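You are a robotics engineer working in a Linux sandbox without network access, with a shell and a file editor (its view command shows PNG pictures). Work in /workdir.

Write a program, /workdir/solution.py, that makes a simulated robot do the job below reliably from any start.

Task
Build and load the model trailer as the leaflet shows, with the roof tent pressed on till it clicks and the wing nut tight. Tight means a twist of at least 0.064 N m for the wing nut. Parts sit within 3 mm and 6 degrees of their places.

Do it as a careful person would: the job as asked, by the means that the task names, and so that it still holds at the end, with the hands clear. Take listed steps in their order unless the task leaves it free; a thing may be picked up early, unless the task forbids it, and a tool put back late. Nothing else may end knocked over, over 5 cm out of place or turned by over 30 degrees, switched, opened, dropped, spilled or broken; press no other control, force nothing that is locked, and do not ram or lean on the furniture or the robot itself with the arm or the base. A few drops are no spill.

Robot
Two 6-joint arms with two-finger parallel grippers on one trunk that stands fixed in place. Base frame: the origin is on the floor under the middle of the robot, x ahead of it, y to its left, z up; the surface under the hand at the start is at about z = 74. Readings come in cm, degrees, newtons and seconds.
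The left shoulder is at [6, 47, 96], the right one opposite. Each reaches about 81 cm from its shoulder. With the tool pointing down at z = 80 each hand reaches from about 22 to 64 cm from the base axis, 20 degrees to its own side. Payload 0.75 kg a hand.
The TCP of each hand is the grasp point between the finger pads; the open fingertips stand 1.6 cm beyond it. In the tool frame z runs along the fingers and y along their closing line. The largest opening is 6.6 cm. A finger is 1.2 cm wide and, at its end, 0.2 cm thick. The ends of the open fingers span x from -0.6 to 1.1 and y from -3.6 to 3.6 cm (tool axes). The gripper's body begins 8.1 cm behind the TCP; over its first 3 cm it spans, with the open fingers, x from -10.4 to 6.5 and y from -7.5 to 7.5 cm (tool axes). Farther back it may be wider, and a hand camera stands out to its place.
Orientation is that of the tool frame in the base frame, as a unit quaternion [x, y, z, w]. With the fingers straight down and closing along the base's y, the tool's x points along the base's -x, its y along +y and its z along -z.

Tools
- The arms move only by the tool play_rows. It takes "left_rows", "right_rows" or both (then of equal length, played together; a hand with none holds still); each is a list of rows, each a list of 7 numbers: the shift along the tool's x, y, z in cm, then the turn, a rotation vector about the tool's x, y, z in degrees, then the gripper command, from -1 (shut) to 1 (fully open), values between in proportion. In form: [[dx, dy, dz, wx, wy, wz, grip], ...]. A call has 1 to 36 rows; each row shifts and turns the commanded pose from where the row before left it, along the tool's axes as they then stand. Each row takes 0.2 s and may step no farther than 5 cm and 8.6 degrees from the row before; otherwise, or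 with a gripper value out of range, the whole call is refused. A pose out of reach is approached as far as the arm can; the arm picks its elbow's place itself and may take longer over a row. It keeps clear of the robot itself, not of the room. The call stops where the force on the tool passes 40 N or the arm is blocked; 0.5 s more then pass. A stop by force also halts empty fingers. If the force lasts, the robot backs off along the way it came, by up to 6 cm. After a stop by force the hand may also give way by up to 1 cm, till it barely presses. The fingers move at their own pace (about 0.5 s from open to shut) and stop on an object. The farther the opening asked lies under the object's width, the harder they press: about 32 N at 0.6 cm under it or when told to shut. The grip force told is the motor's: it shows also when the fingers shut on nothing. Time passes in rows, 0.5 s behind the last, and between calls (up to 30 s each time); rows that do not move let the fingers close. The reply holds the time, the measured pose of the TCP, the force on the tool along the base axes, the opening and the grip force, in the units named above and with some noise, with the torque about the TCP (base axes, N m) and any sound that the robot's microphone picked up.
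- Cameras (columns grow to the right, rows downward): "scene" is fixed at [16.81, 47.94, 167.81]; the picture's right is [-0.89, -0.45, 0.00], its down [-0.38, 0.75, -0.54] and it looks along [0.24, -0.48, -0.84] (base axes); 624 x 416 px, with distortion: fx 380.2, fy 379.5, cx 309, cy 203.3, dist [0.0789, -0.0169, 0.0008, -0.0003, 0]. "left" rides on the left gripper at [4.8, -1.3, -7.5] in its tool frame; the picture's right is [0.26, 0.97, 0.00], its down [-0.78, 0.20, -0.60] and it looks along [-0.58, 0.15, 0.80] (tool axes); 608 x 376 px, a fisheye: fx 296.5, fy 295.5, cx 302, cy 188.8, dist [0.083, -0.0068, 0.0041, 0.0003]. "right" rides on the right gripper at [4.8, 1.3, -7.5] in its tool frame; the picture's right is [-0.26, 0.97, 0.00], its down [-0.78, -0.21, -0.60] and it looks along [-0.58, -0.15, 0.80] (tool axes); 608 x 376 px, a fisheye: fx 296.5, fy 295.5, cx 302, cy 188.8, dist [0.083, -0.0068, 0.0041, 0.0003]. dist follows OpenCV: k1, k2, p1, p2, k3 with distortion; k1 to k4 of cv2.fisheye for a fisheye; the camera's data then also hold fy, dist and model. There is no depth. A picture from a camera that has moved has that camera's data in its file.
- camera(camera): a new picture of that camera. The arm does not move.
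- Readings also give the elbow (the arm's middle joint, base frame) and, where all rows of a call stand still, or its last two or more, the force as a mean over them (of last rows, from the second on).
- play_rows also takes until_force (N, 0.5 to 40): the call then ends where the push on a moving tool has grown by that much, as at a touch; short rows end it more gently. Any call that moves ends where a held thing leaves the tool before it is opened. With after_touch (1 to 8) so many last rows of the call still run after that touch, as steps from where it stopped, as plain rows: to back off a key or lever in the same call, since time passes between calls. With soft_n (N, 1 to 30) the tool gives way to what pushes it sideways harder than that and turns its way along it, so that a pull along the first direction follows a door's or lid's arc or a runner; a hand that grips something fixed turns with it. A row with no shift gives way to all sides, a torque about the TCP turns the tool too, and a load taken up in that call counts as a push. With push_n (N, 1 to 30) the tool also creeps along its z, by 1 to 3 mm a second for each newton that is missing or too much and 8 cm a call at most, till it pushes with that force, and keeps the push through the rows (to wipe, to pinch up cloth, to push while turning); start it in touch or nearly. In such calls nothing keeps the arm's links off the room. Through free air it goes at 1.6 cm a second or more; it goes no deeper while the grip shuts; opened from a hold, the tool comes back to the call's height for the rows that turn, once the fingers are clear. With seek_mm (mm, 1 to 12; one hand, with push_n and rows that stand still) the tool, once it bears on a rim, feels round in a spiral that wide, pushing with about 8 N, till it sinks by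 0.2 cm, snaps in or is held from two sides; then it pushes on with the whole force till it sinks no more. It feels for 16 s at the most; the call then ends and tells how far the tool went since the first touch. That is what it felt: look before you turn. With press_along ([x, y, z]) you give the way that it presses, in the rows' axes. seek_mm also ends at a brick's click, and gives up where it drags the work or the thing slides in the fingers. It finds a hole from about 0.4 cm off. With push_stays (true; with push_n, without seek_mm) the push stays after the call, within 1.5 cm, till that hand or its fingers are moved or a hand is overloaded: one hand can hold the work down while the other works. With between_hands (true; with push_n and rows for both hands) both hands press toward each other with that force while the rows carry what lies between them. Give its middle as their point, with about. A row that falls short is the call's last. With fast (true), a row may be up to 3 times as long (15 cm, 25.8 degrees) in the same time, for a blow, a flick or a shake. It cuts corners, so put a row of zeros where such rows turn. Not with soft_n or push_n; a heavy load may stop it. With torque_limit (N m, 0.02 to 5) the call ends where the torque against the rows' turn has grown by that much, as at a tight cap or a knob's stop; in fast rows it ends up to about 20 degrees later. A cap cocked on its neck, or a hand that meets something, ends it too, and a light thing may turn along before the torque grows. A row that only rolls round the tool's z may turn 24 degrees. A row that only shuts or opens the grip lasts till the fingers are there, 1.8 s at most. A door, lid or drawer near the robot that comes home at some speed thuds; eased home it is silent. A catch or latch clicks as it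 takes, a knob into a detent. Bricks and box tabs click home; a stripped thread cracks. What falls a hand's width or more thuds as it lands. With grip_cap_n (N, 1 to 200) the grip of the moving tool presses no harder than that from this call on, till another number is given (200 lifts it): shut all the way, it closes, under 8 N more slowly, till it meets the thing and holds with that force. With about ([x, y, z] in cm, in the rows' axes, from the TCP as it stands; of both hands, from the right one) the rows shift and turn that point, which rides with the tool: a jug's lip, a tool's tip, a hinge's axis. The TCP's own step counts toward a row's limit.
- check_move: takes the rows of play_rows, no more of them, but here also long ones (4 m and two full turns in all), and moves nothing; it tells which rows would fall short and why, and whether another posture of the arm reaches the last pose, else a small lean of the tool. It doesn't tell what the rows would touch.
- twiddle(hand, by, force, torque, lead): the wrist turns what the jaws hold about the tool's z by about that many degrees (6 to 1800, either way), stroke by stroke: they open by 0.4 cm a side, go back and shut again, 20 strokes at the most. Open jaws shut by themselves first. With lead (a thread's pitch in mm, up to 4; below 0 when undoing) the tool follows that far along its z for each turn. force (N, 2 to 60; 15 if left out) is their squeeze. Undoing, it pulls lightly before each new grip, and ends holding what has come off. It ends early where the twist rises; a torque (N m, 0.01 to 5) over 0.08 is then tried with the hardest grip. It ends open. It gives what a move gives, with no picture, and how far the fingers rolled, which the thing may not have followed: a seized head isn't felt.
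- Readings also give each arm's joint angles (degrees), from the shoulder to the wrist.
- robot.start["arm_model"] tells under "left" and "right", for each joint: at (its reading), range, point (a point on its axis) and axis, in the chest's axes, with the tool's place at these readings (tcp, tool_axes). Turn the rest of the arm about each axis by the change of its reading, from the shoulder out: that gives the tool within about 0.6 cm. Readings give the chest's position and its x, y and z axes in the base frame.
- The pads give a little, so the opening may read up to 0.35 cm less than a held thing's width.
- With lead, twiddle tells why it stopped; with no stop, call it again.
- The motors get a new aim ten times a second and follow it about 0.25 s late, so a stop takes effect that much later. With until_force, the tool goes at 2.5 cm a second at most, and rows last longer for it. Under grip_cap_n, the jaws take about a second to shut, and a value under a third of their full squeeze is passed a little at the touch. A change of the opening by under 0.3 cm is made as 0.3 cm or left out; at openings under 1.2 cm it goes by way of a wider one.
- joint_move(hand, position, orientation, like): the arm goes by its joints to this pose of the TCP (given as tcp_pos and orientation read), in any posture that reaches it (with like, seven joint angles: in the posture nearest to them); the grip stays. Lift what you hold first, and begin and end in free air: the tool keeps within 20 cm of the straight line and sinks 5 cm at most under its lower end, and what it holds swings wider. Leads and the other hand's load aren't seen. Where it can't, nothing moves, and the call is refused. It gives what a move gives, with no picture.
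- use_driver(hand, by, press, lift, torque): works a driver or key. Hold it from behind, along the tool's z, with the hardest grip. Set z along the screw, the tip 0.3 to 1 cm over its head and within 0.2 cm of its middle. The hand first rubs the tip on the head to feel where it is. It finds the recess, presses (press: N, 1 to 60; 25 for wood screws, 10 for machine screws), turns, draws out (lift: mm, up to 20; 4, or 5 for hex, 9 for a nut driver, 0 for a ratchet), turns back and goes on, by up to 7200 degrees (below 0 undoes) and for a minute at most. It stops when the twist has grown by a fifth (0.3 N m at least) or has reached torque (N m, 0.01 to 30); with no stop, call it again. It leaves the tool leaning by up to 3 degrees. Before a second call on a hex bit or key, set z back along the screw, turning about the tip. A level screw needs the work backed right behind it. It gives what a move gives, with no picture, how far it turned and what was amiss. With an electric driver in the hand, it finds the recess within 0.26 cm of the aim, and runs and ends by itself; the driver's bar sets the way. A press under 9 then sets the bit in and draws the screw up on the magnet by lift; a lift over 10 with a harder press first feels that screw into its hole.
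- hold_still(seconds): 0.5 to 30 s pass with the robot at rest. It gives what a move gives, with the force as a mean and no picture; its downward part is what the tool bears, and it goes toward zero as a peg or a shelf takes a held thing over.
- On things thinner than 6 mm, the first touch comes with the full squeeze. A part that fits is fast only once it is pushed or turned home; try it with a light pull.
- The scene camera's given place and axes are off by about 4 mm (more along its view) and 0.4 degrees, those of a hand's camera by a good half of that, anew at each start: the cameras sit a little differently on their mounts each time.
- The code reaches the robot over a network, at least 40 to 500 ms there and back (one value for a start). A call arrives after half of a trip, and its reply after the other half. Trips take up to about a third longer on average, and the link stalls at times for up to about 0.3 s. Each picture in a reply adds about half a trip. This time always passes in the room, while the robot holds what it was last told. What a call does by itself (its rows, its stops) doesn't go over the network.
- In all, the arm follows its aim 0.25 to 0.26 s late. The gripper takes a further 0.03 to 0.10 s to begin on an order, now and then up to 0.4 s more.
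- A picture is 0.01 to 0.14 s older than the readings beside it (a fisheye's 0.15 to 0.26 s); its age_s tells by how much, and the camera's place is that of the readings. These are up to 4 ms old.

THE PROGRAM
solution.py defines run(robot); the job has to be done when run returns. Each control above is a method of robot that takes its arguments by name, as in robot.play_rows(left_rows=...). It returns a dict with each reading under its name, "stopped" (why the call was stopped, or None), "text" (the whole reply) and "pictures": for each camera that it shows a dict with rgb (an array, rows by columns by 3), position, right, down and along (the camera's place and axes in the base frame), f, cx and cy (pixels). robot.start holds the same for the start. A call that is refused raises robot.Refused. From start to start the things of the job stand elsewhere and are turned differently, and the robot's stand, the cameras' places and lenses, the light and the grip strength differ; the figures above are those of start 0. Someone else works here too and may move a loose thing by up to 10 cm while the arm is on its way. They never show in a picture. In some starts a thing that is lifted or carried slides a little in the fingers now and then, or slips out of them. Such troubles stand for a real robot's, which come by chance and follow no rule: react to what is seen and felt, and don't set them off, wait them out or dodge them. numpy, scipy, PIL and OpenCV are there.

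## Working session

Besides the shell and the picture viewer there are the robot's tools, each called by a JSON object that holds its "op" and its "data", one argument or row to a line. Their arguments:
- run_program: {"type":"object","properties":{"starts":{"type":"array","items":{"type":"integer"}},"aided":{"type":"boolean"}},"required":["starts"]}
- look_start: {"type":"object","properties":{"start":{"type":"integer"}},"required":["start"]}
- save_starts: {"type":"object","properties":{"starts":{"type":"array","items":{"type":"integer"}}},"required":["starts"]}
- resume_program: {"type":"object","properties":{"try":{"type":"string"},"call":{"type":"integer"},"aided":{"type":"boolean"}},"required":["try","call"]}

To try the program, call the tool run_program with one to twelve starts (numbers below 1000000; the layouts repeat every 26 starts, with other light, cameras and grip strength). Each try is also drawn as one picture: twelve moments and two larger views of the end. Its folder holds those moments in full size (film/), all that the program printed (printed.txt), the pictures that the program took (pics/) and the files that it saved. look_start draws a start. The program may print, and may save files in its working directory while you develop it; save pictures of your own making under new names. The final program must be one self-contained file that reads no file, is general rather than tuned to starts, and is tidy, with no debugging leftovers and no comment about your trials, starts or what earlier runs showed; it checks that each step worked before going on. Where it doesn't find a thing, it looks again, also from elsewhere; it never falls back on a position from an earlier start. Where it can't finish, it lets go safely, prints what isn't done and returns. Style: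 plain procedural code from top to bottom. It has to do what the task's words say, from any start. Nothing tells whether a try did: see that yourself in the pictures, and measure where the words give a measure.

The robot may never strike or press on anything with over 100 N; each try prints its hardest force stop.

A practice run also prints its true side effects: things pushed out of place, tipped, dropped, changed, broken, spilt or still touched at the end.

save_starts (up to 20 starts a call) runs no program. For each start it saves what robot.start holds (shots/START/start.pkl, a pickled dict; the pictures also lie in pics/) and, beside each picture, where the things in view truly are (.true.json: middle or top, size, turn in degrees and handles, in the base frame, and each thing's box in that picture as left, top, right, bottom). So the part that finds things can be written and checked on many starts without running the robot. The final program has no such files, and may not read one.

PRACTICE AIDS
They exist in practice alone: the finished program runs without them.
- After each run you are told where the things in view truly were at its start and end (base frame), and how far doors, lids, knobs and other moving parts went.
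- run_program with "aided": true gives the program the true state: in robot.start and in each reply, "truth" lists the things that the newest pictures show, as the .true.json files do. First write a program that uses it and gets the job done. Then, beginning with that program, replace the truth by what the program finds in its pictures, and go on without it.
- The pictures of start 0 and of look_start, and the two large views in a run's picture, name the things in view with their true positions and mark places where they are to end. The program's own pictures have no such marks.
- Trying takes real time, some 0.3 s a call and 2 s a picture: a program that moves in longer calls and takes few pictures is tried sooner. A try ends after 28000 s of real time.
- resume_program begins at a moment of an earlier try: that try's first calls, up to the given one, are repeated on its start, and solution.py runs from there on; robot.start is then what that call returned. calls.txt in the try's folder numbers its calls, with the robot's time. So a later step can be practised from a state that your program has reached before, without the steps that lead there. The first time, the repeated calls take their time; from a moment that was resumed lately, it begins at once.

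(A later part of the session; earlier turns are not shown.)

```bash
cd /workdir; wc -l src/*; cat src/80_steps.py
```

```text
   127 src/10_geometry.py
    94 src/20_shapes.py
   170 src/25_models.py
   179 src/30_vision.py
   177 src/40_arms.py
   127 src/45_space.py
   133 src/50_sight.py
   390 src/55_find.py
   276 src/60_plan.py
   374 src/70_hands.py
   249 src/75_insert.py
    74 src/78_check.py
   231 src/80_steps.py
    93 src/90_job.py
  2694 total
# ---------------------------------------------------------------------------------------------
# The steps of the job.
# ---------------------------------------------------------------------------------------------
STANDS = [(x, y, yaw) for x in (0, -3, -4.3, -5.2, -5.8, -6.4) for y in (0, -1, -2, -2.8, -3.6, -5, -6.5)
          for yaw in (10, 5, 0, -10, -20, -26)]
WINGS, WINGS_FREE, WINGS_GRIP = 3.02, 5.2, frame((0, 0, 2.36)) @ turn(2, 90) @ turn(1, 180)
AMPLE_TWIST, BEYOND_REACH = 0.13, 12


def reach_costs(job, stands, steps):
    """How hard the places of some steps are to reach with the trailer at each stand."""
    total, space = np.zeros(len(stands)), height_map(job)
    for kind, _, place in steps:
        part, pose = named(job, kind)[0], job["trailer"]["pose"] @ raised(flat(*place), LET_GO.get(kind, 0))
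        costs = seat_costs(stands @ flat(*place), part)
        for k in np.flatnonzero(np.isfinite(costs).any((0, 1))):
            costs[..., k] += cramping(job, space, part, pose, k, PLAY_TO_LEAVE)
        total += np.minimum(BEYOND_REACH, costs[:, 1].min(1) if part["name"] in HOLDERS else costs.min((1, 2)))
    return total


def best_stand(job, steps, later):
    """The free pose near its home in which the trailer is easiest to work on, also if it ends a little short of it.
    None if it may stay where it is."""
    here, points = level_trailer(job), job["trailer"]["skin"]
    move_trailer(job, here)
    stands = np.array([here] + [frame((x, y, 0)) @ job["home"] @ turn(2, yaw) for x, y, yaw in STANDS])
    costs = 0.8 * reach_costs(job, stands, steps) + 0.2 * reach_costs(job, frame((0.7, 0, 0)) @ stands, steps)
    costs += 0.3 * reach_costs(job, stands, later)
    costs[1:] += [0.8 + 0.02 * abs(yaw) + 0.5 * (np.hypot(x, y) > 4.8) + 0.5 * (y < -5) for x, y, yaw in STANDS]
    space = height_map(job, [thing["name"] for thing in on_trailer(job)])
    shadow = points * (1, 1, 0) + (0, 0, 2.5 - DECK_HEIGHT)
    for k in np.argsort(costs):
        way = [blend(here, stands[k], share) for share in (1, 0.7, 0.4)]
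        free = all(headroom(space[1], carry(raised(pose, 0.5), points)) > 0 and headroom(space[3], carry(pose, shadow)) > 0
                   for pose in way)
        if k == 0 or (free and trailer_grasp(job, stands[k])):
            trace("stand", k and STANDS[k - 1], costs[k], costs[0])
            return stands[k] if k else None


def trailer_grasp(job, stand):
    """A hand, its grasp in the trailer's frame and the width there: at a bracket, or later on the near side
    panel, at the point that has farthest to go."""
    panels = [thing for thing in named(job, "side") if thing["seat"] is not None and thing["seat"][0, 3] < 0]
    handle = panels[0] if panels else job["trailer"]
    grasps, space = handle["grasps"], height_map(job, [handle["name"]])
    poses = [handle["pose"], stand @ handle["seat"]]
    ways = np.linalg.norm(np.subtract(*(carry(pose, grasps["poses"][:, :3, 3]) for pose in poses)), axis=1)
    costs = hold_costs(poses, handle).sum(0)[1] - grasps["costs"] / 2 - ways
    for k in np.argsort(costs)[:np.isfinite(costs).sum()]:
        if clearance(job, space, handle["pose"] @ grasps["poses"][k], finger_points(job, grasps["widths"][k] + 0.9)) > 1:
            return "right", handle["seat"] @ grasps["poses"][k], grasps["widths"][k]
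    return None


def draw_trailer(job, stand):
    """Slides the trailer over the board to a stand."""
    trailer = job["trailer"]
    for attempt in range(4):
        distance, angle = gap(level_trailer(job), stand)
        grip = trailer_grasp(job, stand)
        trace("DRAW", distance, angle, to_twist(inverse(stand) @ trailer["pose"]), grip and grip[1][:3, 3], grip and 180 - tilt_of(grip[1]))
        if grip is None or (distance < 0.6 + 0.2 * attempt and angle < 3 + attempt):
            return
        hand, grasp, width = grip
        job["arms"][hand]["opening"] = WIDE_OPEN
        travel(job, hand, reachable(hand, backed_clear(job, height_map(job), trailer["pose"] @ grasp, 9)))
        if not sight_trailer(job, look(job, hand), "trailer", 0.4):
            search_trailer(job, hand)
            continue
        set_opening(job, hand, width + 0.9)
        glide(job, hand, backed(trailer["pose"] @ grasp, 3.2), 1.5)
        if not (sight_trailer(job, look(job, hand), "trailer", 0.1) and close_on(job, hand, trailer["pose"] @ grasp, width)):
            continue
        hold = inverse(tool_pose(job, hand)) @ level_trailer(job)
        goal = stand @ inverse(hold)
        glide(job, hand, goal, 0.7, free=False)
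        short = (goal @ inverse(tool_pose(job, hand)) @ stand)
        trace("  short", to_twist(inverse(stand) @ tool_pose(job, hand) @ hold), job["reply"][hand + "_wrist_force"])
        if gap(short, stand)[0] < 1.5:
            glide(job, hand, flat(*short[:2, 3], stand[2, 3], yaw_of(short)) @ inverse(hold), 0.7, free=False)
        trace("  drawn", to_twist(inverse(stand) @ tool_pose(job, hand) @ hold), job["arms"][hand]["width"], job["reply"][hand + "_wrist_force"])
        move_trailer(job, tool_pose(job, hand) @ hold)
        relax(job, hand)
        set_opening(job, hand, width + 0.8)
        withdraw(job, hand, 10)
        if not sight_trailer(job, look(job, hand), "trailer", 0.8):
            search_trailer(job, hand)


def roll(job, hand, angle, step, **options):
    """Rolls the tool about its own axis. False if that was stopped."""
    aim, count = job["arms"][hand]["aim"], int(abs(angle) / step) + 1
    return play(job, hand, [aim @ turn(2, angle * (k + 1) / count) for k in range(count)], **options)


def tighten(job, hand, friction):
    """Turns the nut on by small steps. True once its twist is ample, or it pries the fingers round."""
    arm, twists = job["arms"][hand], []
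    for _ in range(14):
        play(job, hand, [arm["aim"] @ turn(2, 1.5)] * 3)
        twists.append(job["reply"][hand + "_torque"][2] - friction)
        trace("  twist", twists[-1], arm["width"], arm["read"][5])
        if len(twists) > 1 and (np.mean(twists[-2:]) > AMPLE_TWIST or arm["width"] < arm["held"] - 0.06):
            return True
    return False


def on_stud(job, nut, place):
    local = inverse(job["trailer"]["pose"] @ place) @ nut["pose"]
    return np.hypot(*local[:2, 3]) < 0.45 and -0.4 < local[2, 3] < 1.1 and tilt_of(local) < 15


def centred(job, nut, place, share):
    """The nut's pose, set upright and moved this share of the way to the stud's axis."""
    local = inverse(job["trailer"]["pose"] @ place) @ nut["pose"]
    return job["trailer"]["pose"] @ place @ flat(*local[:2, 3] * (1 - share), np.clip(local[2, 3], 0.05, 0.6), yaw_of(local))


def wings_grasp(hand, pose):
    """The grasp on the nut's wings that leaves the wrist room to turn it on."""
    grasps = (pose @ turn(2, flip) @ WINGS_GRIP for flip in (0, 180))
    return min(grasps, key=lambda grasp: abs(arm_joints(hand, grasp)[5] + 65))


def screw_down(job, hand, nut, place):
    """With the open fingers round the nut, runs it down by half turns and tightens it. False if it doesn't come tight."""
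    arm, frictions, tight = job["arms"][hand], [job["reply"][hand + "_torque"][2]], False
    for _ in range(18):
        roll(job, hand, -180 * np.floor((arm["read"][5] + 150) / 180), 8)
        nut["pose"], view = centred(job, nut, place, 1), look(job, hand)
        sight_trailer(job, view, "rack", 0.1)
        seen = sight(job, view, nut, 0.15, 3)
        trace("  stroke", seen, (inverse(job["trailer"]["pose"] @ place) @ nut["pose"])[:3, 3], arm["read"][5], frictions[-1], job["reply"]["time"])
        if seen and not on_stud(job, nut, place):
            break
        nut["pose"] = centred(job, nut, place, 0.5 if seen else 1)
        settle(job, hand, wings_grasp(hand, nut["pose"]), 0.1, 2)
        set_opening(job, hand, 0)
        trace("   regrip", arm["width"], to_twist(inverse(wings_grasp(hand, nut["pose"])) @ tool_pose(job, hand)))
        gripped = abs(arm["width"] - WINGS) < 0.35
        arm.update(hold=inverse(tool_pose(job, hand)) @ nut["pose"], held=arm["width"])
        if gripped and not roll(job, hand, 150 - arm["read"][5], 6, torque_limit=0.06):
            tight = tighten(job, hand, np.clip(np.median(frictions), 0, 0.1))
        nut["pose"] = held_pose(job, hand)
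        frictions.append(job["reply"][hand + "_torque"][2])
        set_opening(job, hand, WINGS_FREE)
        if tight or not gripped:
            break
    nut["pose"] = centred(job, nut, place, 1)
    withdraw(job, hand)
    return tight


def fasten(job, hand, place):
    """Starts the held nut on the stud and screws it down. Gives its seat, or None if it isn't tight there."""
    arm, trailer, nut = job["arms"][hand], job["trailer"], job["arms"][hand]["load"]
    roll(job, hand, 150 - arm["read"][5], 8)
    nut["pose"], arm["load"] = held_pose(job, hand), None
    set_opening(job, hand, WINGS_FREE)
    for attempt in range(4):
        if attempt:
            grasp = wings_grasp(hand, centred(job, nut, place, 1))
            travel(job, hand, backed(grasp, 4))
            set_opening(job, hand, WINGS_FREE)
            glide(job, hand, backed(grasp, 0.5), 0.7)
        tight = screw_down(job, hand, nut, place)
        seat = place @ turn(2, yaw_of(inverse(trailer["pose"] @ place) @ nut["pose"]))
        if sits(job, hand, nut, seat, "rack") and tight:
            return seat
        if nut["pose"] is None or not on_stud(job, nut, place):
            break
    return None


def put_on(job, move, part, place, carrier):
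    """Puts the held part into its seat and leaves it there. Gives that seat, or None if it doesn't sit there."""
    hand, trailer = move["hand"], job["trailer"]
    seat = raised(inverse(level_trailer(job)) @ move["goal"], -LET_GO.get(part["kind"], 0))
    if part["kind"] == "nut":
        seat = min(likenesses(part, place), key=lambda seat: abs(arm_joints(hand, trailer["pose"] @ seat @ move["grasp"])[5] + 135))
    entered = insert(job, hand, seat, carrier)
    if not entered and part["kind"] in PEGGED and holding(job, hand):
        entered = insert(job, hand, seat, carrier)
    if not holding(job, hand):
        withdraw(job, hand)
        if clicked(job, part):
            part["pose"] = trailer["pose"] @ seat
        elif gap(part["pose"], trailer["pose"] @ seat)[0] > 4 or part["kind"] in ("tent", "nut"):
            search(job, part)
            return None
    elif not entered:
        trace("INSERT FAILED")
        part["failed"].append((hand, move["grasp"]))
        if not put_back(job, hand):
            search(job, part)
        return None
    elif part["kind"] == "nut":
        return fasten(job, hand, place)
    else:
        let_go(job, hand, PLAY_TO_LEAVE)
    return seat if clicked(job, part) or sits(job, hand, part, seat, carrier) else None


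def fit_part(job, kind, carrier, place):
    """Brings a part of this kind to its place. False if that can't be done."""
    trailer, place = job["trailer"], flat(*place)
    loose = [part for part in named(job, kind) if part["seat"] is None]
    part = min(loose, key=lambda part: np.inf if part["pose"] is None else gap(part["pose"], trailer["pose"] @ place)[0])
    for _ in range(10):
        if (part["pose"] is None and not search(job, part)) or (kind == "nut" and on_stud(job, part, place)):
            return False
        move_trailer(job, level_trailer(job))
        move = plan_move(job, part, likenesses(part, trailer["pose"] @ raised(place, LET_GO.get(kind, 0))))
        if move is None and not drag_free(job, part):
            trace("NO PLAN", part["name"])
            return False
        trace("MOVE", part["name"], *((move["hand"], move["then"] == "seat", move["width"], "lean", 180 - tilt_of(part["pose"] @ move["grasp"]), 180 - tilt_of(move["goal"] @ move["grasp"]), move["grasp"][:3, 3], move["goal"][:3, 3], job["reply"]["time"]) if move else ("none", False)))
        if move is None or not take(job, part, move):
            continue
        while move["then"] not in ("seat", "rest") and hand_over(job, move):
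            move = move["then"]
        hand = move["hand"]
        if move["then"] == "seat":
            part["seat"] = put_on(job, move, part, place, carrier)
        elif not (holding(job, hand) and (set_down(job, hand, move["goal"]) if move["then"] == "rest" else put_back(job, hand))):
            search(job, part)
        if part["seat"] is not None:
            return True
    return False
```

```bash
cd /workdir; cat src/90_job.py; cat src/78_check.py; cat dev/t14.py; cat dev/tail.py
```

```text
# ---------------------------------------------------------------------------------------------
# The job.
# ---------------------------------------------------------------------------------------------
MODELS = {"board": board_model, "trailer": trailer_model, "mudguard": mudguard_model, "tank": tank_model,
          "cooler": cooler_model, "chest": chest_model, "can": can_model, "bottle": bottle_model,
          "side": side_model, "end": end_model, "hoop": hoop_model, "rack": rack_model, "wheel": wheel_model,
          "tent": tent_model, "nut": nut_model}
STEPS = (  # the leaflet: each part, what carries it, and its place on the trailer (x, y, z, yaw)
    ("mudguard", "trailer", (8, -1, -1.8, 90)), ("mudguard", "trailer", (-8, -1, -1.8, 90)),
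    ("tank", "trailer", (0, 5.6, 0, 0)), ("cooler", "trailer", (0, 0, 0, 0)), ("chest", "trailer", (0, -5.6, 0, 0)),
    ("can", "trailer", (2.7, 12.7, -0.6, 90)), ("can", "trailer", (-2.7, 12.7, -0.6, 90)),
    ("bottle", "trailer", (0, 15, -0.6, 0)),
    ("side", "trailer", (5.6, 0, 0, 90)), ("side", "trailer", (-5.6, 0, 0, 90)),
    ("end", "trailer", (0, 9.4, 0, 0)), ("end", "trailer", (0, -9.4, 0, 0)),
    ("hoop", "trailer", (0, 9.4, 0, 0)), ("hoop", "trailer", (0, -9.4, 0, 0)),
    ("rack", "hoop", (0, 0, 7.33, 0)),
    ("wheel", "rack", (0, -5.22, 7.75, 0)), ("tent", "rack", (0, 3.7, 7.8, 90)),
    ("nut", "rack", (0, -5.22, 10.0, 0)))
STAGES = {0: 1, 1: 10, 10: 14, 14: 18}  # the steps before which the trailer may be drawn, and the next such step
CHECKS = {11, 13, 17}  # the steps after which the trailer is looked over


def new_job(robot):
    job = {"robot": robot, "reply": robot.start, "gripper": gripper_model(), "things": [], "snaps": 0,
           "lenses": robot.start["pictures"],
           "arms": {hand: new_arm(robot.start, hand) for hand in HANDS}}
    for kind, model in MODELS.items():
        shape = make_shape(*model(), 0.6 if kind == "board" else 0.3)
        points = None if kind == "board" else skin(shape["solids"], 0.5)
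        grasps = grasps_of(kind, points) if kind in GRIPS else None
        for number in range(2 if kind in ("mudguard", "can", "side", "end", "hoop") else 1):
            job["things"].append({"name": f"{kind} {number + 1}", "kind": kind, "shape": shape, "skin": points,
                                  "grasps": grasps, "pose": None, "failed": [], "seat": None})
    job["board"], job["trailer"] = job["things"][:2]
    job["trailer"]["seat"] = np.eye(4)
    for hand in HANDS:
        job["arms"][hand]["mount"] = measure_mount(job, hand, robot.start["pictures"][hand])
    return job


def undone(job):
    """The numbers of the steps whose parts aren't at their places."""
    return [number for number, (kind, _, place) in enumerate(STEPS)
            if not any(part["seat"] is not None and gap(part["seat"], flat(*place))[0] < 1 for part in named(job, kind))]


def make_room(job, number):
    """Draws the trailer to a handier stand, if a stage begins with this step or its place is beyond reach."""
    now = [STEPS[k] for k in undone(job) if k < STAGES.get(number, number + 1)]
    if number in STAGES or reach_costs(job, level_trailer(job)[None], now)[0] == BEYOND_REACH:
        stand = best_stand(job, now, [STEPS[k] for k in undone(job)[len(now):]])
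        if stand is not None:
            draw_trailer(job, stand)


def build(job):
    """Takes the steps in their order, till one of them can't be done."""
    checks = set(CHECKS)
    while undone(job):
        number = undone(job)[0]
        checkpoint(job, number)
        make_room(job, number)
        if not fit_part(job, *STEPS[number]):
            return
        if number in checks:
            checks.remove(number)
            inspect(job)
    checkpoint(job, len(STEPS))


def finish(job):
    """Puts back what is still held, takes both hands away and tells what is left undone."""
    for hand, arm in job["arms"].items():
        if holding(job, hand):
            put_back(job, hand)
        arm["opening"] = WIDE_OPEN
        park(job, hand)
    left = [STEPS[number][0] for number in undone(job)]
    print("Not done: " + ", ".join(left) if left else "The trailer is built: the tent clicked and the wing nut is tight.")


def run(robot):
    job = new_job(robot)
    try:
        views = survey(job) or survey(job)
        if views:
            find_parts(job, views)
            views.clear()
            job["home"] = job["trailer"]["pose"]
            build(job)
    except robot.Refused as refusal:
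        print("A move was refused:", refusal)
    finish(job)
# ---------------------------------------------------------------------------------------------
# Checking that parts sit at their seats. A lean hardly shows from above, so it takes several sides.
# ---------------------------------------------------------------------------------------------
OUTER = ("mudguard", "can", "bottle")  # the parts that the rack doesn't cover


def aim_by_trailer(job, view, carrier):
    """Aims a view so that it shows the trailer where it is believed to be. False if it doesn't show it."""
    base = job["trailer"]["pose"]
    seen = sight_trailer(job, view, carrier, 0.2)
    view["camera"] = base @ inverse(job["trailer"]["pose"]) @ view["camera"]
    move_trailer(job, base)
    return seen


def support(job, part, pose, views):
    """The share of a part's edges that some views bear out at a pose."""
    doubt, others = doubt_about(part, pose, 0.06, 0.7), blockers(job, part)
    fits = [refine_pose(view, part["shape"], pose, pose, doubt, others) for view in views]
    return sum(fit["count"] for fit in fits) / (3 + sum(fit["edges"] for fit in fits))


def seat_evidence(job, part, place, views, *guesses):
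    """How well some views bear out that a part sits at its place, how well that it is off it, and its pose then."""
    on, off = [support(job, part, place, views)], [(0, None)]
    for view, guess in product(views, (place, *guesses)):
        pose = fit_pose(view, part["shape"], guess, doubt_about(part, guess, 0.3, 6), blockers(job, part))["pose"]
        aside, high = misses(part, pose, place)
        miss = max(aside * min(1, 0.35 / SLACK.get(part["kind"], 0.35)), high)
        if miss < 0.2:
            on.append(support(job, part, pose, views))
        elif miss > 0.3:
            off.append((support(job, part, pose, views), pose))
    return max(on), *max(off, key=lambda entry: entry[0])


def sits(job, hand, part, seat, carrier):
    """Looks from two or more sides whether a part sits at its seat. If it doesn't, its pose is found anew."""
    place, views, on, off = job["trailer"]["pose"] @ seat, [], 0, 0
    for view in chain([look(job, hand)], views_round(job, hand, carry(place, part["skin"].mean(0)), 17)):
        if aim_by_trailer(job, view, carrier) and len(visible_edges(view, part["shape"], place, blockers(job, part))) > 15:
            views.append(view)
            on, off, pose = seat_evidence(job, part, place, views, part["pose"])
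            trace("  seated?", len(views), on, off, pose is not None and to_twist(inverse(place) @ pose))
            if len(views) > 1 and (on > max(SEEN, off) or off > max(SEEN, on) + 0.1):
                break
    if on > max(FOUND, off - 0.04):
        return True
    trace("  NOT SEATED", part["name"])
    if off > SEEN:
        part["pose"] = pose
    else:
        search(job, part)
    return False


def inspect(job):
    """Looks the trailer over. A part that has shifted, as a closer look bears out, no longer counts as fitted."""
    move_trailer(job, level_trailer(job))
    covered = named(job, "rack")[0]["seat"] is not None
    views = [view for hand, y in (("left", 10), ("right", -2))
             for view in views_round(job, hand, carry(job["trailer"]["pose"], (0, y, 2)), 21)
             if aim_by_trailer(job, view, "trailer")]
    for part in [part for part in on_trailer(job)[1:] if part["kind"] in OUTER or not covered]:
        middle = carry(part["pose"], part["skin"].mean(0))
        near = best_views(job, part, middle, views, 3)
        on, off, _ = seat_evidence(job, part, part["pose"], near)
        trace("  inspected", part["name"], len(near), on, off)
        if near and on < max(FOUND, off - 0.04):
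            trace("  SUSPECT", part["name"])
            seat, part["seat"] = part["seat"], None
            part["seat"] = seat if sits(job, nearer_hand(middle), part, seat, "trailer") else None


from st import *
import lib,time
for call,number in ((888,14),(1094,17)):
    job=job_at('030_start161',call);print(undone(job),to_twist(inverse(job['home'])@job['trailer']['pose']))
    lib.draw_trailer=lambda job,stand:print('draw',to_twist(inverse(job['home'])@stand),trailer_grasp(job,stand)[1][:3,3],180-tilt_of(trailer_grasp(job,stand)[1]),[np.linalg.norm(carry(stand,(0,-5.22,10.45+2.36+19.97))-SHOULDERS['right'])])
    t=time.time();lib.make_room(job,number);print(time.time()-t)


# ---- development harness (not part of the final program) ----
import pickle as _pickle, time as _time, traceback as _traceback
np.set_printoptions(suppress=True, linewidth=220, precision=2)
_state = {"calls": 0, "t0": _time.time(), "robot": 0.0}


_trace_file = open("trace.txt", "a")


def trace(*items):
    print(f"[{_state['calls']}]", *(f"{x:.2f}" if isinstance(x, (float, np.floating)) else x for x in items), flush=True, file=_trace_file)


def _slim(reply):
    out = dict(reply)
    out["pictures"] = {k: {a: b for a, b in p.items() if a != "rgb"} for k, p in (reply.get("pictures") or {}).items()}
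    return out


class _Log:
    def __init__(self, robot):
        self.robot, self.start, self.Refused = robot, robot.start, robot.Refused
        self.file = open("log.pkl", "wb")
        _pickle.dump(("start", {}, _slim(robot.start)), self.file)

    def __getattr__(self, name):
        def call(**arguments):
            t = _time.time()
            reply = getattr(self.robot, name)(**arguments)
            _state["robot"] += _time.time() - t
            _state["calls"] += 1
            _pickle.dump((name, arguments, {**_slim(reply), "real": _time.time() - t}), self.file)
            self.file.flush()
            if reply["stopped"] or "out of reach" in reply["text"] or "ound" in reply["text"].replace("round", ""):
                trace("NOTE", name, [line for line in reply["text"].split("\n") if not line.startswith(("left", "right", "chest", "time"))])
            return reply
        return call


def shown(view, shape, fit, label):
    with open("fits.pkl", "ab") as f:
        _pickle.dump({"call": _state["calls"], "label": label, "by": view["by"], "camera": view["camera"], "tool": view["tool"], "width": view["width"],
                      "pose": fit["pose"], "match": fit["match"], "count": fit["count"],
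                      "things": {t["name"]: (t["pose"], t["seat"]) for t in _state["job"]["things"]}}, f)


_new_job = new_job


def new_job(robot):
    _state["job"] = _new_job(robot)
    return _state["job"]


def checkpoint(job, label):
    kept = {k: v for k, v in job.items() if k not in ("robot", "gripper", "things", "board", "trailer", "reply", "lenses")}
    kept["arms"] = {h: {**a, "load": a["load"] and a["load"]["name"]} for h, a in job["arms"].items()}
    kept["poses"] = {t["name"]: (t["pose"], t["seat"]) for t in job["things"]}
    kept["label"] = label
    with open(f"ck_{_state['calls']}.pkl", "wb") as f:
        _pickle.dump(kept, f)
    trace("CHECKPOINT", label, "time", job["reply"]["time"], "real", _time.time() - _state["t0"])


_run = run


def run(robot):
    print("began", _time.strftime("%H:%M:%S"))
    try:
        _run(_Log(robot))
    except Exception:
        print(_traceback.format_exc()[-400:]); trace(_traceback.format_exc())
    print("ended", _time.strftime("%H:%M:%S"), "calls", _state["calls"], "real", round(_time.time() - _state["t0"]), "in robot", round(_state["robot"]), "cpu", round(_time.process_time()))


def resumed(robot, run, call):
    """the job as it stood after this call of an earlier try"""
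    import glob
    d = "/workdir/runs/" + run
    log = []
    with open(d + "/log.pkl", "rb") as f:
        while True:
            try: log.append(_pickle.load(f))
            except EOFError: break
    n = max(k for k in (int(p.split("_")[-1][:-4]) for p in glob.glob(d + "/ck_*.pkl")) if k <= call)
    kept = _pickle.load(open(f"{d}/ck_{n}.pkl", "rb"))
    global measure_mount
    measure_mount, start = lambda *a: None, robot.start
    robot.start = {**log[0][2]}
    job = new_job(robot)
    robot.start = start
    for p in job["lenses"].values():
        p["rgb"] = np.zeros((376, 608, 3), np.uint8)
    poses = kept.pop("poses")
    job.update(kept)
    for t in job["things"]:
        t["pose"], t["seat"] = poses[t["name"]]
    for a in job["arms"].values():
        a["load"] = a["load"] and next(t for t in job["things"] if t["name"] == a["load"])
    for name, k, reply in log[1:call + 1]:
        if name != "camera":
            job["reply"] = reply
    for name, k, reply in log[n + 1:call + 1]:
        if name != "camera":
            for h in HANDS:
                for row in k.get(h + "_rows", []):
                    job["arms"][h]["aim"] = job["arms"][h]["aim"] @ from_twist(np.array(row[:6]))
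                    job["arms"][h]["opening"] = 3.3 * (row[6] + 1)
            note_reply(job, reply)
    if call > n:
        with open(d + "/fits.pkl", "rb") as f:
            while True:
                try: fit = _pickle.load(f)
                except EOFError: break
                if n < fit["call"] <= call:
                    for t in job["things"]:
                        t["pose"], t["seat"] = fit["things"][t["name"]]
                        if fit["label"] == "load " + t["name"]:
                            job["arms"][fit["by"]].update(load=t, hold=inverse(fit["tool"]) @ fit["pose"], held=fit["width"], parked=False)
                    job["arms"][fit["by"]]["parked"] = False
    return job
```

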